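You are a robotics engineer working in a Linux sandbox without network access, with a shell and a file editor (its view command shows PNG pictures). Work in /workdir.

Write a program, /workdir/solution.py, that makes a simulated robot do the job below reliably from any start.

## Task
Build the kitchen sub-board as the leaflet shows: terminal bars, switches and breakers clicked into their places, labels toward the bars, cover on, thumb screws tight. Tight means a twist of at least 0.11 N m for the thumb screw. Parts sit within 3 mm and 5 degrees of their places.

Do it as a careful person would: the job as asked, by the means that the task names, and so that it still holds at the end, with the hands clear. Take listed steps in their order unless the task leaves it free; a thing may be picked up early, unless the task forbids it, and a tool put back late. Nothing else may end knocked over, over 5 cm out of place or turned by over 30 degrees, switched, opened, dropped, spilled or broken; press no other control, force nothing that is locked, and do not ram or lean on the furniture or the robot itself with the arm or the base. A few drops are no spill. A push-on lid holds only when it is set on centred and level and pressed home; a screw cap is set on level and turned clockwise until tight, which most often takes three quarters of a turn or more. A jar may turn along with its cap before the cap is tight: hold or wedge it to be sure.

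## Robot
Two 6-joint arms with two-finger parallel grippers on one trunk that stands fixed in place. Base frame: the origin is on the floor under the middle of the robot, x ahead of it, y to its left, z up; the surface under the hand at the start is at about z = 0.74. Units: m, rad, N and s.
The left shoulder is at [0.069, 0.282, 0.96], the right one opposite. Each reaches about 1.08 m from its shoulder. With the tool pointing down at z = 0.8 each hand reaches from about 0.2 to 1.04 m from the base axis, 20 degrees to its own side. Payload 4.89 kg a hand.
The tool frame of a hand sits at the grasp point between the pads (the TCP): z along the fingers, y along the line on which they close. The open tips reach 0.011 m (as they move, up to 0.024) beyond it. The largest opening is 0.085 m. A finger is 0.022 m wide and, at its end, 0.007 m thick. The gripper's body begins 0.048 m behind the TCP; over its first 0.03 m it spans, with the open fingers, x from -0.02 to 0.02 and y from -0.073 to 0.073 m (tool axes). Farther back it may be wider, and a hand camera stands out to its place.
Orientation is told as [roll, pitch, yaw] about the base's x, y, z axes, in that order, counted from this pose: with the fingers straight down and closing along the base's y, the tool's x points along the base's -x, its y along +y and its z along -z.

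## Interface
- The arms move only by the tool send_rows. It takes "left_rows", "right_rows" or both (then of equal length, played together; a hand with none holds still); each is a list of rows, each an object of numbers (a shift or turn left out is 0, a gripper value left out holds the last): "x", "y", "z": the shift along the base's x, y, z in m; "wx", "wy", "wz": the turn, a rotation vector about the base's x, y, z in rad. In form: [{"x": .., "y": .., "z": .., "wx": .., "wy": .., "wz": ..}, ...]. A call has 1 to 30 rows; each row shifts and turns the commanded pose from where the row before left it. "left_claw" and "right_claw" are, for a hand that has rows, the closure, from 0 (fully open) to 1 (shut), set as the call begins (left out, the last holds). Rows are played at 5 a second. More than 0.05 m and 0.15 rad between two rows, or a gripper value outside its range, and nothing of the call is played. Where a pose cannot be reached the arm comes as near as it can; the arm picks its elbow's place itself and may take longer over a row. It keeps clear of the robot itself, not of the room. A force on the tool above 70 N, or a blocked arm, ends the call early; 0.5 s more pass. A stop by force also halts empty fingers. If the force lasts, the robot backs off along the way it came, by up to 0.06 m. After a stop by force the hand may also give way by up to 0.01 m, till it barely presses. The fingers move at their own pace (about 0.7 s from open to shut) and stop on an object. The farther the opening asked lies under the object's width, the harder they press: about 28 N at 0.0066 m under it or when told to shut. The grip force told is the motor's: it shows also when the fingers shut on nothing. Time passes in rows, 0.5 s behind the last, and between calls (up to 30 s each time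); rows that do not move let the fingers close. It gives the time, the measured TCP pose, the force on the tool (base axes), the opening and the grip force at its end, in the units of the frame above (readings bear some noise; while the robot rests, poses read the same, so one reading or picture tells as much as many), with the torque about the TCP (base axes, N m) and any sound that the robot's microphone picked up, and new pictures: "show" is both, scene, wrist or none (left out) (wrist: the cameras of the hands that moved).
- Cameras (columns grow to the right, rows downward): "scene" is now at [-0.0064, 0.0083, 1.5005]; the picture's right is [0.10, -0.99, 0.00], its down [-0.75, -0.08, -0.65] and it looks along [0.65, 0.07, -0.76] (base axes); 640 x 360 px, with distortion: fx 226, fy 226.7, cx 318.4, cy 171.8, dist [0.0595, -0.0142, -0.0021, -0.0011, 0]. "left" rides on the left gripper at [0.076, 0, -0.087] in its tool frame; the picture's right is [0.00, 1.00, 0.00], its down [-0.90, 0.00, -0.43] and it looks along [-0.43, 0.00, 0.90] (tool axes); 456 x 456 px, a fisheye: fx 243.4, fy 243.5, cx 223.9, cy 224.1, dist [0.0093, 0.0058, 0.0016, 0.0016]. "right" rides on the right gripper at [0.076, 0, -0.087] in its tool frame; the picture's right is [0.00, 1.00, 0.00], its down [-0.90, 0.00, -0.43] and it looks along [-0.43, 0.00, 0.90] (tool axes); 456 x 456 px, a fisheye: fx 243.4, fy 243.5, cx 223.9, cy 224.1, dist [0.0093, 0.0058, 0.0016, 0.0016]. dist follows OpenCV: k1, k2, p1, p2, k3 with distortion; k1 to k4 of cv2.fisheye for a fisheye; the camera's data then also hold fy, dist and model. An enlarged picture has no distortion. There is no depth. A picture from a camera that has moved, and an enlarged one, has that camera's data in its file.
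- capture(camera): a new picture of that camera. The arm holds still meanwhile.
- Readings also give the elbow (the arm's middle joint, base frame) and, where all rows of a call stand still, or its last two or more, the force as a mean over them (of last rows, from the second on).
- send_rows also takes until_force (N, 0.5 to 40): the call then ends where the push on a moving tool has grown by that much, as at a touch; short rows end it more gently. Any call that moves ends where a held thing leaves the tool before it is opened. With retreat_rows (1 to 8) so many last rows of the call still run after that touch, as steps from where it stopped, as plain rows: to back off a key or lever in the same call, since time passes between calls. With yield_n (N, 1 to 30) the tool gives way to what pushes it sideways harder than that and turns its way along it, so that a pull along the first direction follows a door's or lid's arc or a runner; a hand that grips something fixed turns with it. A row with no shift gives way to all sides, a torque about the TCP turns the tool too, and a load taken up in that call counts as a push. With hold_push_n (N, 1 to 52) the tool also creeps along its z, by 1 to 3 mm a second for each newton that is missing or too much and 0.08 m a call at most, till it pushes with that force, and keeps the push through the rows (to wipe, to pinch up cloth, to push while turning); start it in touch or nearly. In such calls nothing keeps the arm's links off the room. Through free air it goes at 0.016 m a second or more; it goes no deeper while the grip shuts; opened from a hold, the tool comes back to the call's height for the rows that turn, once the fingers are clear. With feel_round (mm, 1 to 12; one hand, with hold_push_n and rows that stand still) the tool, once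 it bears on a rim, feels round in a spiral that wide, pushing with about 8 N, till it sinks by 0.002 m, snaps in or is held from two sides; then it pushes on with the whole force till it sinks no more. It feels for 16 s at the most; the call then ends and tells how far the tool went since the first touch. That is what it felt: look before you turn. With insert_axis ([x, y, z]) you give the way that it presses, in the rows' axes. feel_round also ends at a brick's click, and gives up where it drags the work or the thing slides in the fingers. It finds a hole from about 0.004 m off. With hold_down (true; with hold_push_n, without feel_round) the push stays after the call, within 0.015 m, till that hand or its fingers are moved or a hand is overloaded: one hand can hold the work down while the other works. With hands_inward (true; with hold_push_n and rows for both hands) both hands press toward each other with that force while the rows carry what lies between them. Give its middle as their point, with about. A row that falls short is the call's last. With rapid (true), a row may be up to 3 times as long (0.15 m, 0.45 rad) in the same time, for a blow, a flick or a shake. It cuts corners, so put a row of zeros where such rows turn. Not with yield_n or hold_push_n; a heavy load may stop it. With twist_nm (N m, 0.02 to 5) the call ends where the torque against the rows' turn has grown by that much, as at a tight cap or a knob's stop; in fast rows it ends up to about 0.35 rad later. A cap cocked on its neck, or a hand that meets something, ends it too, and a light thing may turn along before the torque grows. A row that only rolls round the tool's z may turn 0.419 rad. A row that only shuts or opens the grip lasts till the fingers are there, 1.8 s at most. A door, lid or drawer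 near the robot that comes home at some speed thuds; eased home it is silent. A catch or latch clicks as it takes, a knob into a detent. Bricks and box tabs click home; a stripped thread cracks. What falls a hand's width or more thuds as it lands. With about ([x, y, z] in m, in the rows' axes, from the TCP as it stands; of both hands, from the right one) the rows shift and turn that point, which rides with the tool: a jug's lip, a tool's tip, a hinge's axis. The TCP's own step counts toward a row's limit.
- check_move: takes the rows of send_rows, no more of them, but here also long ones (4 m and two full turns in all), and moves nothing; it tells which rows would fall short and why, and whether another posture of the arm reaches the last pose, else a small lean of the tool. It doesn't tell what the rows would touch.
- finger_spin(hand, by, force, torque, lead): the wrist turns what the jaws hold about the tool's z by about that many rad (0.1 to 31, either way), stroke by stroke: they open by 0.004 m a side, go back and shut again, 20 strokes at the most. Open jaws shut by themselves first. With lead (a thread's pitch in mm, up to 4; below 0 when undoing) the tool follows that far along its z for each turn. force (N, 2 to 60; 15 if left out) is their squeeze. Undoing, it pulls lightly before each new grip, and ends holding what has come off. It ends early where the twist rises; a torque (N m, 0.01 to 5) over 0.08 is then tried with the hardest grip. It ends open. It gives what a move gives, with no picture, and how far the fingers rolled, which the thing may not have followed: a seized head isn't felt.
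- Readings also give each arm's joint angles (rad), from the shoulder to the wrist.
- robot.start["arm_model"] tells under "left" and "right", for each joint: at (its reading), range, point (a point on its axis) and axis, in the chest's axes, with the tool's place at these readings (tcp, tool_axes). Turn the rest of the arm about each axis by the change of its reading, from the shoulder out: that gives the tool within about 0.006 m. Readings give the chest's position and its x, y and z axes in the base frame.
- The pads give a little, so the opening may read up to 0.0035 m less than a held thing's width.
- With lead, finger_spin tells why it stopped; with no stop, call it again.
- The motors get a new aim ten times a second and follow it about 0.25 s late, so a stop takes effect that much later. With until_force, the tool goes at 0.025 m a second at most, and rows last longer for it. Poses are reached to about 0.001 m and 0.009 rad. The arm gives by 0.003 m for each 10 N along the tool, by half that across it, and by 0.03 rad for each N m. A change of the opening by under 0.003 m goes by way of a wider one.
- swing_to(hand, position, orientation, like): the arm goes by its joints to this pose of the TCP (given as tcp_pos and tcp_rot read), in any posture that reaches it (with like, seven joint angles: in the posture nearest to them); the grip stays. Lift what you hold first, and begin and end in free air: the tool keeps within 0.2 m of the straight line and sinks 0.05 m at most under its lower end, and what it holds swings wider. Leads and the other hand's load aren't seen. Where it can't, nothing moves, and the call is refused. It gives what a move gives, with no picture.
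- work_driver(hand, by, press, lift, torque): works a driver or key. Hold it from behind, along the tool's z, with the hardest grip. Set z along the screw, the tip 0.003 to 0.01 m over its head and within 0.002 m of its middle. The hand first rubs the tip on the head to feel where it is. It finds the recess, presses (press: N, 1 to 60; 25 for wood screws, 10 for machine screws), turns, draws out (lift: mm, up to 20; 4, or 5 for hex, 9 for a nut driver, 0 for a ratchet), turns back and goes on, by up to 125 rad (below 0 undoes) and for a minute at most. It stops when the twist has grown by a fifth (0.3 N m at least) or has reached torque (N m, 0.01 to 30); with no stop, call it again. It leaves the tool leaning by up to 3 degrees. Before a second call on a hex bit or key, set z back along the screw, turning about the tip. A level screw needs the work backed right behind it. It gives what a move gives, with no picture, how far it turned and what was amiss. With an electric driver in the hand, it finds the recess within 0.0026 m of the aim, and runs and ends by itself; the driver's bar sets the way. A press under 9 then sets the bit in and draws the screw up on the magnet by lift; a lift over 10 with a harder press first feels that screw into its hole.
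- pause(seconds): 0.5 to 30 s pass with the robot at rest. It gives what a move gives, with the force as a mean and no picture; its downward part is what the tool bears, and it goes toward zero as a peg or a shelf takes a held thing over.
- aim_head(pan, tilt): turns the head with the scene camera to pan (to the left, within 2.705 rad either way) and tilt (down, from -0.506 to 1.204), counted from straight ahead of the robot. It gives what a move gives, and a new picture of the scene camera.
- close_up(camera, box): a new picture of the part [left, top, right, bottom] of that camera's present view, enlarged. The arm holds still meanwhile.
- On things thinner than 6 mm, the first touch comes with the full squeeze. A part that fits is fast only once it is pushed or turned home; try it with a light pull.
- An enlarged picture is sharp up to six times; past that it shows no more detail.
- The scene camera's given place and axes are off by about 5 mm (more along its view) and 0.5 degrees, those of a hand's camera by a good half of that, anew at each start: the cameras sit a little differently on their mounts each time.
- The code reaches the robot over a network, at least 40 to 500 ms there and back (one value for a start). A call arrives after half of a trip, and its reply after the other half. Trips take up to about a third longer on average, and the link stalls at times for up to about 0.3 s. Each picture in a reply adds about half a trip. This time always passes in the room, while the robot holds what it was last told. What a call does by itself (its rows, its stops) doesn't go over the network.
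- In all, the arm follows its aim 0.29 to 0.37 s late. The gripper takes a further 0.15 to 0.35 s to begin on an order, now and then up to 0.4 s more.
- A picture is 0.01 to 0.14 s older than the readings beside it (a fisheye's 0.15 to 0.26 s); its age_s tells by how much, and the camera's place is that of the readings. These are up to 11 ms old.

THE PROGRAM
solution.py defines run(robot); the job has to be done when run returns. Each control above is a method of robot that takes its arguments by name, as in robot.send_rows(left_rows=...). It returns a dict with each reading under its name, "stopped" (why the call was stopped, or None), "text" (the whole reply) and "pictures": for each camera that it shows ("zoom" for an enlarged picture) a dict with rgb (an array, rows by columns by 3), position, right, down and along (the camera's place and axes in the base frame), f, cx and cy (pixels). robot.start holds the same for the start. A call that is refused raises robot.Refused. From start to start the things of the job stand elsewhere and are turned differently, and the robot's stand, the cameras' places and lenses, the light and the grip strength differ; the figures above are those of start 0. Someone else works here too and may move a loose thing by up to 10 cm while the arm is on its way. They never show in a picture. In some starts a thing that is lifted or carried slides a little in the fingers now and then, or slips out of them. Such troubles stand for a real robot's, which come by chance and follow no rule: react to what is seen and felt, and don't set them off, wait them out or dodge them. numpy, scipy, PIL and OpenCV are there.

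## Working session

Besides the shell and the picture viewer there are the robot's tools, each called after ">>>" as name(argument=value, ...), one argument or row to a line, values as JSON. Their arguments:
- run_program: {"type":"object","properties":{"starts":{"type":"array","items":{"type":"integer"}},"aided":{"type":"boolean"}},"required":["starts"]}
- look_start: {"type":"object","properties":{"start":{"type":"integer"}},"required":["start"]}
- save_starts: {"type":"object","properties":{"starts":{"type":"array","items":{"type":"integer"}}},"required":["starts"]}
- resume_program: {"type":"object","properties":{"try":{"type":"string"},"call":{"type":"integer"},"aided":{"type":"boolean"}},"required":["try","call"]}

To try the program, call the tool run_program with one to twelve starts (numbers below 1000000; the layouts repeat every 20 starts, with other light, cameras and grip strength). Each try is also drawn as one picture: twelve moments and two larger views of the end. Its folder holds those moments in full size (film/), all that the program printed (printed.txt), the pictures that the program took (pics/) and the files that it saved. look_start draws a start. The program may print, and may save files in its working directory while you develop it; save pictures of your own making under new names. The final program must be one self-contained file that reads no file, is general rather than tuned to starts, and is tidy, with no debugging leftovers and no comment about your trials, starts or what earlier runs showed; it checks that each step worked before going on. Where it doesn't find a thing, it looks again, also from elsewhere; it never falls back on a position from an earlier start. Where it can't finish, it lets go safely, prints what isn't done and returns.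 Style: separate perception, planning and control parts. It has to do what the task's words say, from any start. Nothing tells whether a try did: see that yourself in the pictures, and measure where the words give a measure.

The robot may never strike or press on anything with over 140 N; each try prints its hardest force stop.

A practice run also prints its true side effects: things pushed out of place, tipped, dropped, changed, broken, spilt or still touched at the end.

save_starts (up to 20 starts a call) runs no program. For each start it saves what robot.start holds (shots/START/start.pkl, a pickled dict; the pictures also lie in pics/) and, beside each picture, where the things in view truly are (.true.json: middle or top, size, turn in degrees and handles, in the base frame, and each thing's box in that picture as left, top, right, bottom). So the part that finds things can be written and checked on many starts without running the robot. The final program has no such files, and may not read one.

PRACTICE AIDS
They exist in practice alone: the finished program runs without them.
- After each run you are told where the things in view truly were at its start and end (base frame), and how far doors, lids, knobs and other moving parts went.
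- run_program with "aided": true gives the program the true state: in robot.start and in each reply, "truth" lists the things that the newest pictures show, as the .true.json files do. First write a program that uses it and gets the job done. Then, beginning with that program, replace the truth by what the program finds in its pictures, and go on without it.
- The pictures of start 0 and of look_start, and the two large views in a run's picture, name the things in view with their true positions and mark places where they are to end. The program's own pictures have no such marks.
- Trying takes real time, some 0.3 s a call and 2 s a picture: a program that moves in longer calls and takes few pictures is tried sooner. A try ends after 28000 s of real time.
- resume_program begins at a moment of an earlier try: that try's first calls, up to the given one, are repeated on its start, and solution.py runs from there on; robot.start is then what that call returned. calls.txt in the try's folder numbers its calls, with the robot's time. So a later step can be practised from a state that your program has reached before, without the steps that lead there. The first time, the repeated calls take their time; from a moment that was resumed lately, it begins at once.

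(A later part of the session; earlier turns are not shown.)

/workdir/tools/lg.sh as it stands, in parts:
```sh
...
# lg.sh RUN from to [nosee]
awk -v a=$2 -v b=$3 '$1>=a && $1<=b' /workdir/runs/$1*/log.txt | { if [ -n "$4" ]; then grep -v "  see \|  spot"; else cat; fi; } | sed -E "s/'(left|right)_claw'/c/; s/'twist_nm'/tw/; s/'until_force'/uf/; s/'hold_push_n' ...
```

```bash
cd /workdir; grep -n "==\|!!" runs/028_start705/log.txt | tail -14; awk '/== fitting the second thumb/{f=1} f' runs/028_start705/log.txt | sed -E "s/'(left|right)_claw'/c/; s/'twist_nm'/tw/; s/'until_force'/uf/; s/'hold_push_n'/hp/; s/F changed by as much as was asked; t/STOP/; s/ +/ /g" | cut -c1-150 | head -90
```

```text
267:293   819 == fitting the cover
301:323   882 == fitting the first thumb screw
328:352   940 == fitting the second thumb screw
354:381   996 !! fit it is not in its seat
373:420  1129 == fitting the second thumb screw
576:571  1395 !! insert it does not go into its seat
600:616  1528 == fitting the second thumb screw
849:815  2094 !! insert it does not go into its seat
863:847  2170 == fitting the second thumb screw
1028:975  2416 == tightening the first thumb screw
1089:1043  2596 == tightening the second thumb screw
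1142:1249  2887 !! tighten it does not get tight
1149:1276  2945 == fitting the second thumb screw
1160:1294  2985 !! fit it is stuck where it lies
352 940 == fitting the second thumb screw
354 946 l 2 {c: 0.0} [511.0 181.3 998.5] F [0 0 0] Tz 0.02 w85.4 g0 
359 954 see second th v*** e0.82 c0.84 s1.0 [612.5 180.7 753.0] y25.1 t0.1 | true d[-0.5 -0.3 -1.0] y143 t0
359 954 plan left seat w18/32 tcp [0 0 39] z [0.00 0.00 -1.00] lean 0.00/0.00 roll -0.4/-0.3 2s
361 962 l 2 {c: 0.62} [617.0 180.8 874.5] F [-0 1 -0] Tz 0.01 w32.5 g0 
362 962 see second th v122 e0.74 c0.86 s1.0 [612.4 180.6 753.0] y25.1 t0.1 | true d[-0.6 -0.4 -1.0] y143 t0
364 964 see second th v123 e0.87 c0.82 s1.0 [612.2 180.8 753.0] y25.1 t0.1 | true d[-0.8 -0.2 -1.0] y143 t0
365 966 l 2 {uf: 4} [612.7 181.0 794.9] F [1 -0 -0] Tz -0.01 w32.5 g0 
366 968 l 4 {uf: 4} [612.1 180.2 777.7] F [-1 -0 -1] Tz -0.01 w32.5 g0 
367 969 l 3 {c: 1.0} [612.1 180.2 777.7] F [-1 0 2] Tz -0.02 w18.8 g25 
368 971 l 6 {uf: 8} [612.1 180.1 801.7] F [0 -1 -0] Tz 0.00 w18.8 g25 
370 976 see second th v124 e0.88 c0.71 s1.0 [482.7 94.9 879.3] y17.6 t0.5 | true d[-0.3 -0.1 -0.7] y135 t0
370 976 held True [-0.0 0.3 -0.3] [1 0 -0]
371 976 see back box v125 e0.68 c0.66 s0.5 [496.7 -1.3 774.9] y107.8 t0.0 | true d[-0.3 -0.3 -0.1] y108 t0
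373 984 l 10 {uf: 4} [479.6 94.0 854.9] F [-0 0 -0] Tz -0.02 w18.8 g25 
374 984 see second th v126 e0.89 c0.70 s1.0 [479.3 94.0 829.7] y17.6 t0.9 | true d[-0.7 0.0 -0.3] y135 t0
374 984 held True [0.0 0.0 -0.0] [1 0 0]
375 984 see back box v127 e0.48 c0.68 s0.4 [496.1 -0.9 774.7] y107.6 t0.0 | true d[-0.9 0.1 -0.3] y108 t0
376 988 l 1 {uf: 4} [479.6 93.9 854.5] F [0 -0 0] Tz 0.02 w18.8 g25 
377 992 l 28 {uf: 2.5} [480.5 93.9 844.7] F [0 0 -1] Tz -0.02 w18.8 g25 16: STOP 
377 992 pressed 2.5 [-0.3 -0.2 2.5]
377 992 push True [0.3 -0.5 2.5 4.9 -0.7 -0.7]
378 993 l 2 {c: 0.72} [480.3 92.9 844.9] F [-0 0 0] Tz -0.02 w23.6 g0 
380 996 l 2 {c: 0.29} [479.0 93.4 870.4] F [1 -0 -0] Tz -0.01 w60.8 g0 
381 996 see back box v128 e0.61 c0.67 s0.6 [496.3 -1.0 774.3] y107.6 t0.0 | true d[0.3 -0.0 -0.7] y108 t0
381 996 see second th v128 e0.58 c0.82 s1.0 [476.9 94.2 812.0] y18.0 t1.0 | true d[-1.1 -0.8 -7.0] y81 t18
381 996 !! fit it is not in its seat
381 996 RECOVER 
384 1006 l 2 {c: 0.0} [576.9 219.2 1085.8] F [1 0 -1] Tz -0.03 w85.1 g0 
394 1031 r 2 {c: 0.0} [577.4 -120.8 1090.7] F [-0 0 0] Tz -0.01 w85.0 g0 
401 1044 see back box v** e0.75 c0.67 s1.0 [496.6 -1.7 775.1] y107.7 t0.1 | true d[0.6 -0.7 0.1] y108 t0
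401 1044 see second th v** e0.63 c0.48 s1.0 [475.8 95.0 816.6] y18.4 t1.0 | true d[-2.2 0.0 -2.4] y81 t18
401 1044 FIND second thumb screw
408 1064 spot second th [570 270] v137-139 e0.24 c0.06 s1.0 [576.4 270.0 752.4] y56.4 t90.0 | true d[98.4 175.0 -66.6] y81 t18 1s
408 1064 spot second th [645 245] v137-139 e0.40 c-0.11 s0.0 [658.0 235.5 765.1] y-174.4 t90.0 | true d[180.0 140.5 -53.9] y81 t18 1s
408 1064 spot second th T [475 95] v137-139 e0.36 c0.65 s1.0 [482.1 98.9 822.0] y34.2 t73.5 | true d[4.1 3.9 3.0] y81 t18 9s
408 1064 spot second th T [485 -10] v137-139 e0.41 c0.39 s1.0 [483.1 -6.7 844.5] y24.0 t171.2 | true d[-55.9 81.3 25.5] y38 t0 10s
408 1064 spot second th T [515 5] v137-139 e0.00 c0.00 s0.0 None 9s
408 1064 spot second th T [550 35] v137-139 e0.00 c0.00 s0.0 None 8s
408 1064 spot second th T [500 -50] v137-139 e0.30 c0.53 s0.4 [493.4 -39.7 820.9] y-166.3 t89.7 | true d[-45.6 48.3 1.9] y38 t0 6s
414 1105 spot second th T [482 99] v140-142 e0.55 c0.68 s1.0 [482.0 95.6 822.2] y3.9 t56.2 | true d[4.0 0.6 3.2] y81 t18 8s
414 1105 see second th v****** e0.52 c0.69 s1.0 [482.1 95.9 822.3] y3.9 t56.2 | true d[4.1 0.9 3.3] y81 t18
420 1129 see back box v*** e0.70 c0.65 s1.0 [496.2 -1.1 775.4] y107.6 t0.2 | true d[0.2 -0.1 0.4] y108 t0
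420 1129 JOIN first thumb screw [-0.0 0.0 0.0 0.0 0.0 0.0]
420 1129 recovered; loose ['secon']
420 1129 == fitting the second thumb screw
426 1148 see second th v*** e0.59 c0.66 s1.0 [482.1 95.9 822.2] y4.0 t56.2 | true d[4.1 0.9 3.2] y81 t18
426 1148 FIND second thumb screw
432 1162 spot second th [575 260] v149-151 e0.29 c0.04 s1.0 [583.6 251.2 756.5] y22.8 t90.0 | true d[105.6 156.2 -62.5] y81 t18 2s
432 1162 spot second th [640 245] v149-151 e0.19 c0.00 s0.2 [628.6 257.2 750.3] y120.6 t90.0 | true d[150.6 162.2 -68.7] y81 t18 1s
432 1162 spot second th T [475 95] v149-151 e0.50 c0.60 s1.0 [477.1 90.3 819.6] y-89.5 t48.8 | true d[-0.9 -4.7 0.6] y81 t18 5s
432 1162 spot second th T [485 -10] v149-151 e0.00 c0.00 s0.0 None 6s
432 1162 spot second th T [515 0] v149-151 e0.00 c0.00 s0.0 None 6s
432 1162 spot second th T [475 35] v149-151 e0.00 c0.00 s0.0 None 6s
432 1162 spot second th T [550 30] v149-151 e0.00 c0.00 s0.0 None 5s
438 1202 spot second th T [477 90] v152-154 e0.61 c0.66 s1.0 [481.2 95.4 820.4] y-24.8 t46.3 | true d[3.2 0.4 1.4] y81 t18 7s
438 1202 see second th v****** e0.55 c0.64 s1.0 [481.3 95.5 820.7] y-24.9 t46.3 | true d[3.3 0.5 1.7] y81 t18
438 1202 plan left seat w18/25 tcp [3 1 43] z [-0.25 -0.05 -0.97] lean 0.55/0.26 roll 0.3/-0.3 9s
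440 1227 l 2 {c: 0.7} [451.5 100.3 881.4] F [1 -0 -0] Tz -0.03 w25.5 g0 
441 1227 see second th v155 e0.85 c0.85 s1.0 [480.7 95.8 820.7] y-24.9 t46.3 | true d[2.7 0.8 1.7] y81 t18
443 1229 see second th v156 e0.75 c0.87 s1.0 [479.9 95.7 820.7] y-24.9 t46.3 | true d[1.9 0.7 1.7] y81 t18
444 1231 l 2 {uf: 4} [452.4 99.8 857.4] F [-0 -0 0] Tz 0.01 w25.5 g0 
445 1232 l 4 {uf: 4} [461.6 99.5 841.9] F [-0 0 0] Tz -0.02 w25.5 g0 
446 1234 l 3 {c: 1.0} [461.6 99.4 841.9] F [-1 -0 0] Tz -0.02 w19.7 g25 
447 1236 l 6 {uf: 8} [461.2 98.4 868.3] F [-0 0 -1] Tz 0.06 w19.7 g25 
449 1239 see second th v157 e0.81 c0.82 s1.0 [479.5 95.3 875.6] y-42.5 t0.9 | true d[2.5 -0.7 -1.4] y62 t29
449 1239 held True [-0.2 0.2 1.1] [1 -0 0]
450 1239 see back box v158 e0.76 c0.62 s0.4 [496.3 -0.9 774.9] y107.6 t0.0 | true d[0.3 0.1 -0.1] y108 t0
452 1245 l 10 {uf: 4} [483.8 94.1 860.8] F [-0 -2 -1] Tz 0.00 w19.7 g26 
453 1245 see second th v159 e0.85 c0.83 s1.0 [481.2 95.7 831.0] y-42.5 t1.4 | true d[2.2 -0.3 -1.0] y62 t29
453 1245 held True [-0.0 0.1 0.3] [0 -0 0]
454 1245 see back box v160 e0.87 c0.66 s0.3 [496.4 -0.4 774.6] y107.6 t0.0 | true d[0.4 0.6 -0.4] y108 t0
455 1248 l 1 {uf: 4} [483.7 94.2 860.9] F [1 -1 -1] Tz 0.01 w19.7 g24 
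456 1250 l 29 {uf: 2.5} [483.2 94.0 854.8] F [0 1 1] Tz 0.02 w19.7 g25 10: STOP 
456 1250 pressed 7.4 [0.1 -0.5 7.4]
457 1252 l 3 {uf: 7} [483.0 94.6 860.6] F [-0 -1 -0] Tz 0.01 w19.7 g25 
457 1252 push False [0.3 0.9 13.2 -1.3 0.9 -0.4]
458 1252 l 1 {uf: 4} [482.6 93.7 861.4] F [-0 0 0] Tz 0.00 w19.7 g25 
459 1252 see second th v161 e0.86 c0.82 s1.0 [480.1 95.0 831.4] y-42.5 t1.4 | true d[2.1 -1.0 -1.6] y62 t29
459 1252 held True [-0.0 0.0 0.1] [0 -0 0]
460 1252 see back box v162 e0.89 c0.67 s0.3 [496.4 -0.7 774.4] y107.6 t0.0 | true d[0.4 0.3 -0.6] y108 t0
461 1255 l 1 {uf: 4} [483.0 94.7 860.4] F [0 0 0] Tz 0.04 w19.7 g25 
462 1258 l 29 {uf: 2.5} [482.4 93.8 855.3] F [-0 0 -0] Tz -0.02 w19.7 g24 14: STOP 
462 1258 pressed 8.0 [0.6 0.3 8.0]
463 1260 l 3 {uf: 7} [481.2 93.2 859.5] F [0 -0 -0] Tz 0.00 w19.7 g25 
463 1260 push False [-1.5 -0.1 12.2 -1.2 0.8 -2.5]
464 1260 l 1 {uf: 4} [481.2 93.2 859.3] F [1 -0 0] Tz 0.02 w19.7 g25 
465 1260 see second th v163 e0.87 c0.84 s1.0 [479.0 94.4 829.4] y-42.5 t1.3 | true d[3.0 -0.6 -1.6] y62 t29
465 1260 held True [-0.0 -0.0 0.1] [0 -0 0]
466 1260 see back box v164 e0.90 c0.66 s0.3 [496.4 -0.7 774.6] y107.6 t0.0 | true d[0.4 0.3 -0.4] y108 t0
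```

```bash
cd /workdir; cat src/b_models.py
```

```text
# ======================================================================================
# Models of the things and of the hand (millimetres, z up from a thing's underside)
# ======================================================================================

RAIL_Y, BARS_Y, POST_X = -14, 55, 96
FLOOR_Z, POST_Z = 24, 70.7
COVER_Z, COVER_TOP = 35, 38
SCREW_HEAD = 18.3 * MM


@dataclass(eq=False)
class Thing:
    """Something on the table. Its pose is None while it is not known."""
    name: str
    shape: Shape
    colour: str                 # by which it is looked for
    ups: tuple = (Z,)           # own directions that point up in its usual resting poses
    symmetry: int = 1           # turns about z in which it looks the same
    margin: float = 0.0         # room to be kept around it
    pose: np.ndarray = None
    last_place: np.ndarray = None

    def lose(self):
        """Notes that it is no longer where it was."""
        if self.pose is not None:
            self.last_place, self.pose = self.middle, None

    @property
    def spins(self):
        """The turns after which it looks the same."""
        return [turn(Z * 2 * np.pi * k / self.symmetry) for k in range(self.symmetry)]

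    @property
    def is_round(self):
        return self.symmetry > 2

    @property
    def middle(self):
        return apply(self.pose, self.shape.middle)


@dataclass(eq=False)
class Part(Thing):
    """A thing that is to be fitted to the back box."""
    seat: np.ndarray = None     # its place in the box's frame
    lead_in: tuple = (0, 0, 0)  # from the seat to where the last push begins
    push: float = 0.0           # the force that takes it home
    mouth: float = 0.0          # for one that sits loosely: the height over its seat under which it is guided
    lean: float = 0.55          # how far the hand may lean while fitting it
    pinches: tuple = ()         # (axis, block, cost): blocks that the pads may pinch along an axis
    rests: tuple = (Z,)         # own directions that may point up when it is set down, best first
    tumbles: bool = True        # whether it may land any way up when it falls
    clicked: bool = False

    @property
    def odd_ups(self):
        """Own directions that may point up after a fall, but for those that look the same."""
        ups = [np.array(up, float) for up in itertools.product((-1, 0, 1), repeat=3) if 0 < np.abs(up).sum() < 3]
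        if not self.tumbles:
            ups = [Z + 0.3 * unit(up * (1, 1, 0)) for up in ups if up[2] == 0 or up[2] == np.abs(up).sum()]
        if self.symmetry > 1:
            ups = [up for up in ups if tuple(up[:2]) >= (0, 0) and not (self.is_round and up[1])]
        return [unit(up) for up in ups]


def mirrored(blocks, axis):
    """The blocks and their mirror images across the plane x = 0 or y = 0."""
    signs = [-1 if k // 2 == axis else 1 for k in range(6)]
    return [*blocks, *((*np.multiply(b[:6], signs), b[6]) for b in blocks)]


def walls(x, y, thickness, z0, z1, colour):
    """Four walls, standing inside the rectangle with these half sides."""
    return (mirrored([(x - thickness, x, -y, y, z0, z1, colour)], 0)
            + mirrored([(thickness - x, x - thickness, y - thickness, y, z0, z1, colour)], 1))


def back_box():
    blocks = [(-130, 130, -95, 95, 0, 18, "board"), (-110, 110, -80, 80, 18, FLOOR_Z, "grey"),
              (-84, 84, RAIL_Y - 17.6, RAIL_Y + 17.6, FLOOR_Z, 29.8, "steel"),
              *walls(112, 82, 2.6, 18, 41, "grey")]
    for x, side in itertools.product(range(-72, 73, 18), (-1, 1)):
        blocks.append((x - 1.6, x + 1.6, RAIL_Y + 20 * side, RAIL_Y + 40 * side, FLOOR_Z, 30, "grey"))
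    for x, colour in ((-42, "blue"), (42, "green")):
        for end in (-1, 1):
            blocks.append((x + 30.6 * end, x + 33.5 * end, BARS_Y - 10.5, BARS_Y + 10.5, FLOOR_Z, 30.6, colour))
            blocks += [(x + 14 * end, x + 30.6 * end, BARS_Y + 7.6 * side, BARS_Y + 10.5 * side, FLOOR_Z, 30.6, colour)
                       for side in (-1, 1)]
    rods = [(x, RAIL_Y, radius, bottom, POST_Z + lift, colour) for x in (-POST_X, POST_X)
            for radius, bottom, lift, colour in ((7, FLOOR_Z, 0, "grey"), (4.4, 70, 0.05, "brass"),
                                                 (2.45, 70, 0.1, "dark"))]
    return Thing("back box", Shape(blocks, rods, spacing=3), "grey")


def switch(name, colour, x, half):
    """A main switch or trip switch (two ways wide) or a breaker (one way wide)."""
    poles = (-9, 9) if half > 9 else (0,)
    body = (-half, half, -40.8, 40.8, 6.8, 43.5, "white")
    nose = (-half, half, -22.3, 22.3, 43.5, 67.5, colour)
    label = half - (1.8 if half > 9 else 0.6)
    blocks = [body, nose, (2.3 - half, half - 2.3, -13.8, -7, 67.5, 75.2, "dark"),
              (-label, label, 6.1, 21.4, 67, 67.6, "label"),
              *mirrored([(pole - 6.3, pole + 6.3, 18.3, 39.6, 0, 6.8, "white") for pole in poles], 1)]
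    if colour == "slate":
        blocks.append((4, 13, -2, 4, 67.5, 70.7, "yellow"))
    rods = [(pole, y, 3.6, 43, 43.6, "steel") for pole in poles for y in (-32, 32)]
    return Part(name, Shape(blocks, rods), colour, ups=(Z, X, -X), seat=shift(x * MM, RAIL_Y * MM, FLOOR_Z * MM),
                lead_in=(2.5 * MM, 0, 10 * MM), push=22,
                pinches=((1, nose, 0), (0, (*body[:5], nose[5]), 1)), rests=(Z, X, -X, Y, -Y))


def terminal_bar(colour, x):
    body = (-29.8, 29.8, -6.9, 6.9, 0, 19, colour)
    shape = Shape([body, (-27, 27, -4, 4, 19, 25.1, "brass")],
                  [(8.62 * (k - 2.5), 0, 2.8, 25.1, 25.7, "steel") for k in range(6)], spacing=1.5)
    return Part(f"{colour} terminal bar", shape, colour, ups=(Z, Y), symmetry=2,
                seat=shift(x * MM, BARS_Y * MM, FLOOR_Z * MM), lead_in=(0, 0, 11 * MM), push=12,
                pinches=((1, body, 0), (0, body, 0.6), (2, (-24, 24, -4, 4, 0, 25.7), 1)), rests=(Z, Y, -Y))


def cover():
    strip = (-71.8, 71.8, 30.4, 43.7, COVER_TOP, 55, "label")
    plate = (COVER_TOP - 2, COVER_TOP, "white")
    blocks = [strip, (-72.7, 72.7, -86, -37.4, *plate), (-72.7, 72.7, 9.2, 86, *plate),
              *mirrored([(72.7, 116, -86, 86, *plate)], 0), *walls(116, 86, 2.8, 0, plate[0], "white")]
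    rods = [(x, RAIL_Y, 3.0, plate[0], COVER_TOP + 0.1, "dark") for x in (-POST_X, POST_X)]
    return Part("cover", Shape(blocks, rods, spacing=3), "white", seat=shift(z=COVER_Z * MM),
                lead_in=(0, 0, 27 * MM), push=2.5, mouth=18 * MM, lean=0.3, pinches=((1, strip, 0),),
                tumbles=False)


def thumb_screw(name, x):
    rods = [(0, 0, 2.5, 0, 14, "steel"), (0, 0, 8, 14, 28, "dark"), (0, 0, 9.2, 15.5, 26.8, "dark")]
    return Part(name, Shape(rods=rods, spacing=1.0), "dark", ups=(Z, X, -Z), symmetry=12,
                seat=shift(x * MM, RAIL_Y * MM, (POST_Z - 6) * MM), lead_in=(0, 0, 13 * MM), push=2.5, mouth=7 * MM,
                lean=1.0, pinches=((1, (-6, 6, -9.2, 9.2, 15, 27), 0),), rests=(X, -X))


def parts_board(name):
    return Thing(name, Shape([(-125, 125, -150, 150, 0, 9, "board")], spacing=5), "board", symmetry=2, margin=1 * MM)


def screw_block():
    """The wooden block on one of the parts boards, in that board's frame."""
    return Thing("block", Shape([(-112, -6, 73, 104, 9, 27, "block")]), "block", margin=1 * MM)


def leaflet_stand(name, front):
    """A leaning sheet on a base plate, with two gussets behind it."""
    half, foot, slope, top, gusset = 210, 96.5, 0.51, 265, 180

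    def on_sheet(x, z):
        return x, slope * z - foot, z

    panels = [([on_sheet(-half, 0), on_sheet(half, 0), on_sheet(half, top), on_sheet(-half, top)], front, "paper"),
              ([(-half, -foot, 1), (half, -foot, 1), (half, foot, 1), (-half, foot, 1)], "paper", "paper"),
              *(([on_sheet(x, 0), (x, foot - 4, 0), on_sheet(x, gusset)], "paper", "paper") for x in (-126, 126))]
    blocks = [(-half, half, -foot, foot, 0, 3, "paper")]
    for z0, z1 in itertools.pairwise(np.linspace(0, top, 19)):
        blocks.append((-half, half, slope * z0 - foot, slope * z1 - foot, z0, z1, "paper"))
    for z0, z1 in itertools.pairwise(np.linspace(0, gusset, 9)):
        back = np.interp(z0, (0, gusset), (foot, slope * gusset - foot))
        blocks += mirrored([(125, 127, slope * z1 - foot, back, z0, z1, "paper")], 0)
    return Thing(name, Card(panels, blocks, spacing=8), "paper", margin=4 * MM)


def leaflet_parts():
    """The parts in the order of the leaflet's steps."""
    return [terminal_bar("blue", -42), terminal_bar("green", 42),
            switch("main switch", "red", -54, 17.4), switch("trip switch", "slate", -18, 17.4),
            switch("hob breaker", "purple", 9, 8.4), switch("oven breaker", "orange", 27, 8.4),
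            switch("socket breaker", "teal", 45, 8.4), switch("light breaker", "yellow", 63, 8.4),
            cover(), thumb_screw("first thumb screw", -POST_X), thumb_screw("second thumb screw", POST_X)]


WIDEST = 0.085
PAD_WIDTH, PAD_LENGTH = 0.022, 0.0375


def fingertip(opening):
    """How far the fingertips reach beyond the TCP."""
    return float(np.interp(opening, (0.02, 0.045, 0.06, WIDEST), (0.024, 0.022, 0.019, 0.011)))


@lru_cache(maxsize=None)
def _hand_shape(opening_mm):
    pad, tip = opening_mm / 2, fingertip(opening_mm * MM) / MM
    finger = [(-11, 11, pad, pad + 7, tip - 37.5, tip, "finger"),
              (-8, 8, pad + 7, pad + 13.5, tip - 40, tip - 5.5, "finger"),
              (-14, 14, pad, pad + 31, tip - 58, tip - 38, "link"),
              (-19.5, 19.5, min(pad, 20), max(pad + 31, 68), -92, tip - 58, "link")]
    body = [(-20, 20, -40, 40, -100, -46, "body"), (-38, 38, -38, 38, -190, -94, "body"),
            (-55, -29, -17, 17, -135, -77, "body"), (63, 100, -17, 17, -114, -76, "body"),
            (38, 75, -12, 12, -128, -98, "body")]
    return Shape(mirrored(finger, 1) + body)


def hand_shape(opening):
    """The gripper with its camera, in the tool's frame."""
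    return _hand_shape(round(opening / MM * 2) / 2)
```

```bash
cd /workdir; f() { sed -E "s/'(left|right)_claw'/c/; s/'twist_nm'/tw/; s/'until_force'/uf/; s/'hold_push_n'/hp/; s/F changed by as much as was asked; t/STOP/; s/the torque grew by the amount asked/TWIST/; s/ +/ /g" | cut -c1-150; }; sed -n '1010,1030p;1075,1165p' runs/028_start705/log.txt | f | grep -v "c: 0.73"
```

```text
963 2388 l 2 {uf: 7} [482.3 85.5 856.4] F [0 0 0] Tz -0.01 w18.9 g25 
963 2388 push False [0.3 0.9 12.8 -0.4 -1.3 2.3]
964 2389 l 1 {uf: 4} [482.1 84.8 855.4] F [-1 0 0] Tz -0.03 w18.9 g25 
965 2389 see second th v323 e0.75 c0.74 s1.0 [480.4 93.0 828.8] y-72.3 t3.5 | true d[-0.6 -2.0 -1.2] y-2 t18
965 2389 held True [0.0 -0.0 -0.0] [-0 0 -0]
966 2389 see back box v324 e0.83 c0.67 s0.3 [496.5 -2.6 774.2] y107.6 t0.0 | true d[-0.5 -1.6 -0.8] y108 t0
967 2392 l 1 {uf: 4} [484.1 82.7 856.3] F [-0 -0 -0] Tz -0.02 w18.9 g24 
968 2395 l 29 {uf: 2.5} [482.9 82.8 849.3] F [-0 -2 -0] Tz 0.01 w18.9 g25 13: STOP 
968 2395 pressed 5.7 [-1.9 -0.3 5.6]
969 2400 l 24 {hp: 1.5, 'insert_axis': [0, 0, -1]} [482.7 82.4 849.1] F [-0 -0 3] Tz 0.00 w18.9 g25 
970 2406 l 24 {hp: 1.5, 'insert_axis': [0, 0, -1]} [483.0 82.0 848.2] F [1 -3 0] Tz -0.04 w18.9 g24 
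971 2412 l 24 {hp: 1.5, 'insert_axis': [0, 0, -1]} [483.0 82.4 845.8] F [-0 -2 2] Tz 0.02 w18.9 g25 
971 2412 push True [1.2 -2.2 2.2 -1.5 7.3 2.5]
972 2413 l 2 {c: 0.72} [483.2 83.0 845.3] F [0 1 0] Tz -0.01 w23.5 g0 
974 2416 l 2 {c: 0.29} [482.8 75.6 868.4] F [-0 -0 -1] Tz 0.02 w60.6 g0 
975 2416 see back box v325 e0.90 c0.72 s0.4 [496.6 -2.3 774.1] y107.5 t0.0 | true d[-0.4 -1.3 -0.9] y108 t0
975 2416 see second th v325 e0.78 c0.83 s1.0 [480.6 95.1 816.1] y-72.8 t3.6 | true d[-0.4 0.1 -2.9] y-3 t0
975 2416 JOIN second thumb screw [1.6 -0.0 -1.1 7.9 -1.6 -5.7]
975 2416 == tightening the first thumb screw
979 2431 see back box v326 e0.72 c0.67 s0.6 [496.6 -1.3 774.1] y107.7 t0.0 | true d[-0.4 -0.3 -0.9] y108 t0
1025 2557 r 10 {tw: 0.18, c: 1.0} [538.7 -88.8 838.2] F [-3 1 0] Tz 0.03 w18.5 g25 
1027 2562 r 10 {tw: 0.18, c: 1.0} [538.6 -88.6 839.0] F [1 -2 0] Tz 0.02 w18.6 g25 
1029 2568 r 10 {tw: 0.18, c: 1.0} [538.7 -88.7 838.9] F [-4 -1 1] Tz -0.02 w18.6 g25 
1031 2575 r 10 {tw: 0.18, c: 1.0} [538.4 -89.0 838.5] F [-2 -6 -1] Tz 0.02 w19.0 g25 
1033 2581 r 10 {tw: 0.18, c: 1.0} [538.6 -88.7 838.4] F [-1 -6 0] Tz 0.01 w18.2 g25 
1035 2586 r 10 {tw: 0.18, c: 1.0} [538.4 -87.7 839.9] F [1 0 -0] Tz -0.18 w18.6 g25 6: TWIST; 
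1037 2589 r 2 {c: 1.0} [538.3 -88.1 839.1] F [1 3 1] Tz 0.05 w18.6 g25 
1043 2596 == tightening the second thumb screw
1047 2611 see back box v328 e0.77 c0.70 s0.7 [496.3 -0.9 775.5] y107.4 t0.0 | true d[-0.7 0.1 0.5] y107 t0
1049 2613 see back box v329 e0.65 c0.78 s0.5 [496.8 -3.0 774.3] y107.5 t0.0 | true d[-0.2 -2.0 -0.7] y107 t0
1050 2615 l 2 {uf: 4} [481.7 92.1 857.1] F [0 -0 0] Tz 0.00 w23.5 g0 
1051 2617 l 4 {uf: 4} [482.9 91.8 838.0] F [-0 -0 1] Tz 0.03 w23.5 g0 
1053 2623 l 10 {tw: 0.18, c: 1.0} [481.1 92.8 838.1] F [-0 -0 1] Tz -0.14 w19.0 g24 9: TWIST; 
1055 2626 l 2 {c: 1.0} [481.8 94.2 839.1] F [1 4 0] Tz -0.01 w18.9 g25 
1082 2656 l 10 {tw: 0.18, c: 1.0} [481.2 92.2 838.2] F [-1 -0 -0] Tz -0.07 w18.5 g25 9: TWIST; 
1084 2660 l 2 {c: 1.0} [482.8 93.4 838.6] F [1 4 0] Tz 0.01 w19.0 g25 
1111 2689 l 10 {tw: 0.18, c: 1.0} [480.2 92.6 838.7] F [-1 -3 -0] Tz 0.02 w18.5 g25 
1113 2694 l 10 {tw: 0.18, c: 1.0} [481.2 94.0 839.2] F [-3 4 1] Tz -0.03 w18.5 g25 
1115 2700 l 10 {tw: 0.18, c: 1.0} [480.5 93.0 839.0] F [-4 3 4] Tz 0.03 w18.9 g25 
1117 2706 l 10 {tw: 0.18, c: 1.0} [481.7 93.3 838.0] F [0 0 -1] Tz -0.04 w18.9 g25 7: TWIST; 
1119 2709 l 2 {c: 1.0} [480.9 94.2 839.7] F [2 4 1] Tz 0.01 w19.1 g24 
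1146 2739 l 10 {tw: 0.18, c: 1.0} [480.7 92.7 838.0] F [-4 1 -0] Tz 0.05 w18.9 g24 
1148 2745 l 10 {tw: 0.18, c: 1.0} [480.6 93.0 838.1] F [-1 5 -0] Tz 0.16 w18.8 g24 
1150 2750 l 2 {c: 1.0} [482.2 93.1 839.4] F [3 2 0] Tz -0.02 w18.9 g25 
1177 2780 l 10 {tw: 0.18, c: 1.0} [480.9 93.0 837.9] F [-0 2 -0] Tz 0.12 w18.3 g25 
1179 2784 l 2 {c: 1.0} [482.3 93.0 838.3] F [1 2 1] Tz 0.00 w18.5 g25 
1206 2813 l 10 {tw: 0.18, c: 1.0} [481.1 92.9 839.0] F [-3 1 1] Tz 0.06 w18.8 g24 
1208 2819 l 10 {tw: 0.18, c: 1.0} [481.1 92.6 838.9] F [-4 1 0] Tz 0.05 w18.9 g25 
1210 2824 l 10 {tw: 0.18, c: 1.0} [481.2 93.4 839.0] F [-1 -3 0] Tz 0.02 w18.8 g25 
1212 2830 l 10 {tw: 0.18, c: 1.0} [481.4 93.7 839.0] F [2 4 2] Tz 0.01 w18.9 g24 
1214 2836 l 10 {tw: 0.18, c: 1.0} [480.7 92.4 839.4] F [-4 -2 3] Tz -0.04 w18.6 g25 
1216 2842 l 10 {tw: 0.18, c: 1.0} [481.3 93.5 839.2] F [-1 5 2] Tz 0.02 w18.9 g25 
1218 2848 l 10 {tw: 0.18, c: 1.0} [481.0 92.7 838.9] F [-3 1 3] Tz 0.04 w18.5 g25 
1220 2855 l 10 {tw: 0.18, c: 1.0} [481.3 93.1 838.2] F [-1 -0 1] Tz -0.04 w18.5 g25 9: TWIST; 
1222 2859 l 2 {c: 1.0} [481.6 93.4 838.9] F [1 2 0] Tz -0.01 w18.7 g25 
1249 2887 !! tighten it does not get tight
1249 2887 RECOVER 
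1253 2900 l 2 {c: 0.0} [579.9 221.3 1088.5] F [-0 -0 0] Tz 0.01 w84.8 g0 
1263 2921 r 2 {c: 0.0} [578.5 -120.2 1086.3] F [1 1 0] Tz -0.01 w84.5 g0 
1270 2932 see back box v** e0.79 c0.64 s1.0 [496.9 -3.1 774.6] y107.4 t0.1 | true d[-0.1 -1.1 -0.4] y107 t0
1276 2945 see back box v*** e0.69 c0.68 s1.0 [496.8 -3.2 775.0] y107.5 t0.1 | true d[-0.2 -1.2 -0.0] y107 t0
1276 2945 recovered; loose ['secon']
1276 2945 == fitting the second thumb screw
1283 2964 see second th v*** e0.83 c0.90 s1.0 [481.2 93.4 813.4] y105.3 t0.1 | true d[0.2 0.4 -0.6] y-76 t0
1283 2964 plan left seat w18/32 tcp [0 0 41] z [0.00 0.00 -1.00] lean 0.00/0.00 roll -0.4/-0.3 3s
1285 2974 l 2 {c: 0.62} [483.0 95.5 873.8] F [0 1 1] Tz -0.03 w32.4 g0 
1286 2974 see second th v344 e0.81 c0.83 s0.9 [481.2 93.4 813.4] y105.3 t0.2 | true d[0.2 0.4 -0.6] y-76 t0
1288 2976 see second th v345 e0.77 c0.86 s0.9 [481.2 93.6 813.4] y105.3 t0.2 | true d[0.2 0.6 -0.6] y-76 t0
1289 2978 l 2 {uf: 4} [482.2 94.1 855.3] F [-1 1 0] Tz -0.04 w32.4 g0 
1290 2979 l 4 {uf: 4} [480.0 93.9 840.2] F [-1 0 -0] Tz -0.03 w32.4 g0 
1291 2981 l 3 {c: 1.0} [480.3 94.2 840.3] F [2 2 0] Tz 0.01 w18.8 g25 
1292 2982 l 6 {uf: 8} [479.8 94.2 840.3] F [-2 1 1] Tz -0.02 w18.8 g25 2: STOPh 
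1293 2984 l 2 {c: 0.72} [479.8 94.2 840.3] F [0 0 -0] Tz -0.03 w23.7 g0 
1294 2985 !! fit it is stuck where it lies
1296 2992 cpu 938 wall 4081
```

```bash
cd /workdir; f() { sed -E "s/'(left|right)_claw'/c/; s/'twist_nm'/tw/; s/'until_force'/uf/; s/'hold_push_n'/hp/; s/F changed by as much as was asked; t/STOP/; s/the torque grew by the amount asked/TWIST/; s/ +/ /g" | cut -c1-150; };  awk '/== fitting the second thumb/{f=1} f' runs/028_start701/log.txt | f | grep -v "^ *[0-9]* [0-9]* [lr] " | head -120
```

```text
342 940 == fitting the second thumb screw
349 956 see second th v*** e0.82 c0.83 s1.0 [874.1 421.5 752.6] y24.8 t0.0 | true d[0.1 0.5 -1.4] y-20 t0
349 956 plan left seat w18/32 tcp [0 0 39] z [0.00 0.00 -1.00] lean 0.00/0.00 roll -0.3/0.2 2s
352 964 see second th v117 e0.90 c0.80 s1.0 [874.1 421.5 752.6] y24.8 t0.0 | true d[0.1 0.5 -1.4] y-20 t0
354 966 see second th v118 e0.06 c0.00 s1.0 [874.2 421.5 752.6] y24.8 t0.0 | true d[17.2 56.5 -1.4] y-25 t180
354 966 FIND second thumb screw
361 981 spot second th [855 365] v119-121 e0.74 c0.78 s1.0 [857.0 365.7 753.8] y25.6 t179.9 | true d[0.0 0.7 -0.2] y-25 t180 3s
361 981 plan left DOWN at [560 286 776] w18/32 tcp [-0 -0 1] z [0.00 0.00 1.00] lean 0.00/0.00 roll -0.2/0.0 134s
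364 1015 see second th v122 e0.89 c0.80 s1.0 [856.8 365.6 753.8] y25.6 t179.9 | true d[-0.2 0.6 -0.2] y-25 t180
366 1018 see second th v123 e0.89 c0.76 s1.0 [857.0 365.7 753.8] y25.6 t179.9 | true d[-0.0 0.7 -0.2] y-25 t180
370 1025 SET_DOWN 
372 1027 see second th v124 e0.79 c0.60 s1.0 [858.3 365.0 879.5] y25.6 t180.0 | true d[-0.7 0.0 0.5] y-25 t179
372 1027 held True [-0.0 0.1 -0.4] [-1 -0 0]
383 1047 see second th v*** e0.78 c0.79 s1.0 [857.6 366.3 753.8] y25.6 t180.0 | true d[-0.4 0.3 -0.2] y-25 t180
383 1047 plan left DOWN at [560 286 776] w18/32 tcp [-0 -0 1] z [0.00 0.00 1.00] lean 0.00/0.00 roll -0.2/0.0 95s
386 1081 see second th v128 e0.88 c0.80 s1.0 [857.5 366.4 753.8] y25.6 t180.0 | true d[-0.5 0.4 -0.2] y-25 t180
388 1083 see second th v129 e0.87 c0.78 s1.0 [857.6 366.5 753.8] y25.6 t180.0 | true d[-0.4 0.5 -0.2] y-25 t180
392 1090 SET_DOWN 
394 1092 see second th v130 e0.78 c0.62 s1.0 [859.7 365.8 880.7] y25.7 t179.6 | true d[-0.3 -0.2 0.7] y-24 t179
394 1092 held True [-0.0 0.1 -1.0] [-0 -0 -0]
405 1113 see second th v*** e0.78 c0.79 s1.0 [856.1 366.9 753.6] y25.3 t179.4 | true d[-0.9 -0.1 -0.4] y-24 t180
405 1113 plan left DOWN at [560 286 776] w18/32 tcp [-0 -0 1] z [0.00 0.00 1.00] lean 0.01/0.00 roll -0.2/0.0 99s
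408 1147 see second th v134 e0.90 c0.77 s1.0 [856.1 367.1 753.6] y25.3 t179.4 | true d[-0.9 0.1 -0.4] y-24 t180
410 1149 see second th v135 e0.73 c0.76 s1.0 [855.9 367.2 753.6] y25.3 t179.4 | true d[-1.1 0.2 -0.4] y-24 t180
414 1156 SET_DOWN 
416 1158 see second th v136 e0.69 c0.62 s1.0 [856.1 365.9 877.8] y25.3 t179.1 | true d[-0.9 -0.1 0.8] y-24 t180
416 1158 held True [-0.0 0.1 -1.2] [-0 -0 -0]
427 1179 see second th v*** e0.77 c0.80 s1.0 [856.7 366.4 754.0] y25.3 t178.8 | true d[-0.3 0.4 -0.0] y-24 t180
427 1179 plan left DOWN at [560 286 776] w18/32 tcp [-0 -0 1] z [0.00 0.00 1.00] lean 0.02/0.00 roll -0.2/0.0 89s
430 1213 see second th v140 e0.88 c0.77 s1.0 [856.6 366.4 754.0] y25.3 t178.8 | true d[-0.4 0.4 -0.0] y-24 t180
432 1215 see second th v141 e0.87 c0.75 s1.0 [856.6 366.6 754.0] y25.3 t178.8 | true d[-0.4 0.6 -0.0] y-24 t180
436 1223 SET_DOWN 
438 1225 see second th v142 e0.77 c0.61 s1.0 [854.4 364.8 879.8] y25.2 t178.8 | true d[-0.6 -0.2 0.8] y-24 t180
438 1225 held True [-0.0 0.2 -0.6] [-1 -0 -0]
449 1244 see second th v*** e0.79 c0.80 s1.0 [857.4 367.4 753.9] y25.2 t178.8 | true d[-0.6 0.4 -0.1] y-24 t180
449 1244 plan left DOWN at [560 286 776] w18/32 tcp [-0 -0 1] z [0.00 0.00 1.00] lean 0.02/0.00 roll -0.2/0.0 90s
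452 1278 see second th v146 e0.87 c0.78 s1.0 [857.6 367.6 753.9] y25.2 t178.8 | true d[-0.4 0.6 -0.1] y-24 t180
454 1280 see second th v147 e0.86 c0.78 s1.0 [857.5 367.7 753.9] y25.2 t178.8 | true d[-0.5 0.7 -0.1] y-24 t180
459 1288 !! fit setting it down does not bring it nearer to its seat
459 1288 RECOVER 
479 1328 see back box v**** e0.60 c0.68 s1.0 [608.7 65.6 774.9] y26.5 t0.0 | true d[-0.3 -0.4 -0.1] y26 t0
479 1328 see second th v***** e0.82 c0.60 s1.0 [857.7 367.2 754.4] y25.2 t178.8 | true d[-0.3 0.2 0.4] y-23 t180
486 1351 see back box v*** e0.74 c0.73 s1.0 [608.6 65.9 775.9] y26.4 t0.1 | true d[-0.4 -0.1 0.9] y26 t0
486 1351 JOIN first thumb screw [-0.0 -0.0 -0.0 0.0 0.0 0.0]
486 1351 recovered; loose ['secon']
486 1351 == fitting the second thumb screw
492 1365 see second th v*** e0.80 c0.80 s1.0 [857.6 367.3 753.7] y25.2 t178.8 | true d[-0.4 0.3 -0.3] y-23 t180
492 1365 plan left DOWN at [560 286 776] w18/32 tcp [-0 -0 1] z [0.00 0.00 1.00] lean 0.02/0.00 roll -0.2/0.0 81s
495 1399 see second th v162 e0.88 c0.76 s1.0 [857.4 367.5 753.7] y25.2 t178.8 | true d[-0.6 0.5 -0.3] y-23 t180
497 1402 see second th v163 e0.82 c0.76 s1.0 [857.6 367.6 753.7] y25.2 t178.8 | true d[-0.4 0.6 -0.3] y-23 t180
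501 1409 SET_DOWN 
503 1411 see second th v164 e0.78 c0.65 s1.0 [859.0 366.5 879.0] y25.2 t178.8 | true d[0.0 0.5 -0.0] y-23 t180
503 1411 held True [-0.0 0.2 -0.6] [-1 -0 0]
514 1435 see second th v*** e0.87 c0.77 s1.0 [558.3 286.3 762.5] y29.7 t178.9 | true d[-0.7 0.3 -0.5] y-18 t180
514 1435 plan left DOWN at [560 286 776] w18/32 tcp [-0 -0 1] z [0.00 0.00 1.00] lean 0.02/0.00 roll -0.0/0.0 83s
517 1470 see second th v168 e0.89 c0.74 s1.0 [558.4 286.3 762.5] y29.7 t178.9 | true d[-0.6 0.3 -0.5] y-18 t180
519 1472 see second th v169 e0.88 c0.72 s1.0 [558.6 286.3 762.5] y29.7 t178.9 | true d[-0.4 0.3 -0.5] y-18 t180
523 1479 SET_DOWN 
525 1481 see second th v170 e0.77 c0.69 s1.0 [558.4 287.3 879.2] y29.8 t179.0 | true d[0.4 0.3 0.2] y-17 t180
525 1481 held True [-0.0 0.2 -0.4] [-0 -0 0]
536 1501 see second th v*** e0.87 c0.76 s1.0 [560.1 286.7 762.9] y30.2 t179.1 | true d[0.1 0.7 -0.1] y-16 t180
536 1501 plan left DOWN at [560 286 776] w18/32 tcp [-0 -0 1] z [0.00 0.00 1.00] lean 0.02/0.00 roll 0.0/0.0 86s
539 1535 see second th v174 e0.91 c0.76 s1.0 [560.0 286.7 762.9] y30.2 t179.1 | true d[-0.0 0.7 -0.1] y-16 t180
541 1537 see second th v175 e0.89 c0.74 s1.0 [560.2 286.9 762.9] y30.2 t179.1 | true d[0.2 0.9 -0.1] y-16 t180
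545 1544 SET_DOWN 
547 1546 see second th v176 e0.78 c0.68 s1.0 [563.1 285.9 877.8] y30.0 t179.4 | true d[0.1 0.9 -0.2] y-16 t180
547 1546 held True [-0.0 0.2 -0.2] [-1 -0 -0]
558 1568 see second th v*** e0.88 c0.76 s1.0 [558.6 286.1 762.9] y30.0 t179.8 | true d[-0.4 0.1 -0.1] y-16 t180
558 1568 plan left DOWN at [560 286 776] w18/32 tcp [-0 -0 1] z [0.00 0.00 1.00] lean 0.00/0.00 roll -0.0/0.0 134s
561 1602 see second th v180 e0.93 c0.79 s1.0 [558.7 286.0 762.9] y30.0 t179.8 | true d[-0.3 0.0 -0.1] y-16 t180
563 1604 see second th v181 e0.90 c0.71 s1.0 [558.6 286.0 762.9] y30.0 t179.8 | true d[-0.4 0.0 -0.1] y-16 t180
567 1612 SET_DOWN 
569 1613 see second th v182 e0.78 c0.67 s1.0 [558.7 286.7 878.3] y29.9 t180.0 | true d[-0.3 0.7 0.3] y-15 t180
569 1613 held True [-0.0 0.2 -0.6] [-1 -0 0]
580 1636 see second th v*** e0.86 c0.77 s1.0 [560.1 287.1 762.9] y29.8 t180.0 | true d[-0.9 0.1 -0.1] y-15 t180
580 1636 plan left DOWN at [560 286 776] w18/32 tcp [-0 -0 1] z [0.00 0.00 1.00] lean 0.00/0.00 roll -0.0/0.0 123s
583 1670 see second th v186 e0.91 c0.76 s1.0 [560.1 287.1 762.9] y29.8 t180.0 | true d[-0.9 0.1 -0.1] y-15 t180
585 1672 see second th v187 e0.89 c0.77 s1.0 [560.1 287.2 762.9] y29.8 t180.0 | true d[-0.9 0.2 -0.1] y-15 t180
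590 1680 !! fit setting it down does not bring it nearer to its seat
590 1680 RECOVER 
609 1721 see back box v**** e0.58 c0.68 s1.0 [608.7 65.6 775.1] y26.5 t0.0 | true d[-0.3 -0.4 0.1] y26 t0
609 1721 see second th v***** e0.78 c0.65 s1.0 [560.3 288.1 763.0] y29.8 t180.0 | true d[-0.7 0.1 -0.0] y-15 t180
616 1748 see back box v*** e0.71 c0.72 s1.0 [608.7 66.2 775.6] y26.4 t0.1 | true d[-0.3 0.2 0.6] y26 t0
616 1748 JOIN first thumb screw [0.0 0.0 -0.0 0.0 0.0 0.0]
616 1748 recovered; loose ['secon']
616 1748 == fitting the second thumb screw
622 1763 see second th v*** e0.87 c0.75 s1.0 [560.3 288.4 762.8] y29.8 t180.0 | true d[-0.7 0.4 -0.2] y-15 t180
622 1763 plan left DOWN at [560 286 776] w18/32 tcp [-0 -0 1] z [0.00 0.00 1.00] lean 0.00/0.00 roll -0.0/-0.0 101s
625 1798 see second th v202 e0.87 c0.74 s1.0 [560.2 288.4 762.8] y29.8 t180.0 | true d[-0.8 0.4 -0.2] y-15 t180
627 1800 see second th v203 e0.88 c0.72 s1.0 [560.4 288.5 762.8] y29.8 t180.0 | true d[-0.6 0.5 -0.2] y-15 t180
631 1807 SET_DOWN 
633 1809 see second th v204 e0.75 c0.68 s1.0 [561.2 287.6 877.9] y29.9 t180.0 | true d[0.2 0.6 -0.1] y-15 t180
633 1809 held True [-0.0 0.2 -0.3] [-1 -0 -0]
644 1830 see second th v*** e0.88 c0.75 s1.0 [560.1 288.9 762.7] y29.9 t180.0 | true d[-0.9 -0.1 -0.3] y-15 t180
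644 1830 plan left DOWN at [560 286 776] w18/32 tcp [-0 -0 1] z [0.00 0.00 1.00] lean 0.00/0.00 roll -0.0/-0.0 93s
647 1864 see second th v208 e0.89 c0.76 s1.0 [560.2 288.9 762.7] y29.9 t180.0 | true d[-0.8 -0.1 -0.3] y-15 t180
649 1866 see second th v209 e0.91 c0.73 s1.0 [560.3 289.1 762.7] y29.9 t180.0 | true d[-0.7 0.1 -0.3] y-15 t180
653 1873 SET_DOWN 
655 1875 see second th v210 e0.75 c0.68 s1.0 [562.3 290.7 878.9] y29.8 t180.0 | true d[-0.7 0.7 -0.1] y-15 t180
655 1875 held True [-0.0 0.2 -0.5] [-1 -0 -0]
666 1895 see second th v*** e0.87 c0.78 s1.0 [560.1 289.0 762.3] y29.7 t180.0 | true d[0.1 0.0 -0.7] y-15 t180
666 1895 plan left DOWN at [560 286 776] w18/32 tcp [-0 -0 1] z [0.00 0.00 1.00] lean 0.00/0.00 roll -0.0/-0.0 87s
669 1930 see second th v214 e0.89 c0.74 s1.0 [560.0 288.9 762.3] y29.7 t180.0 | true d[0.0 -0.1 -0.7] y-15 t180
671 1932 see second th v215 e0.87 c0.73 s1.0 [560.3 288.9 762.3] y29.7 t180.0 | true d[0.3 -0.1 -0.7] y-15 t180
675 1939 SET_DOWN 
677 1941 see second th v216 e0.76 c0.67 s1.0 [561.9 287.6 878.6] y29.9 t180.0 | true d[-0.1 -0.4 -0.4] y-15 t180
677 1941 held True [-0.0 0.1 -0.5] [-0 -0 0]
677 1941 !! set_down there is no place to set it down
677 1941 RECOVER 
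678 1945 SET_DOWN left
679 1945 see second th v217 e0.74 c0.67 s1.0 [561.1 287.1 896.7] y29.9 t180.0 | true d[0.1 0.1 -0.3] y-15 t180
679 1945 held True [-0.0 0.1 -0.2] [-1 -0 0]
679 1945 !! set_down there is no place to set it down
680 1949 SET_DOWN left
681 1949 see second th v218 e0.77 c0.68 s1.0 [561.8 289.0 917.8] y29.9 t180.0 | true d[-0.2 -0.0 -0.2] y-15 t180
681 1949 held True [0.0 -0.1 0.1] [-0 -0 0]
681 1949 !! set_down there is no place to set it down
681 1949 cpu 1899 wall 3971
```

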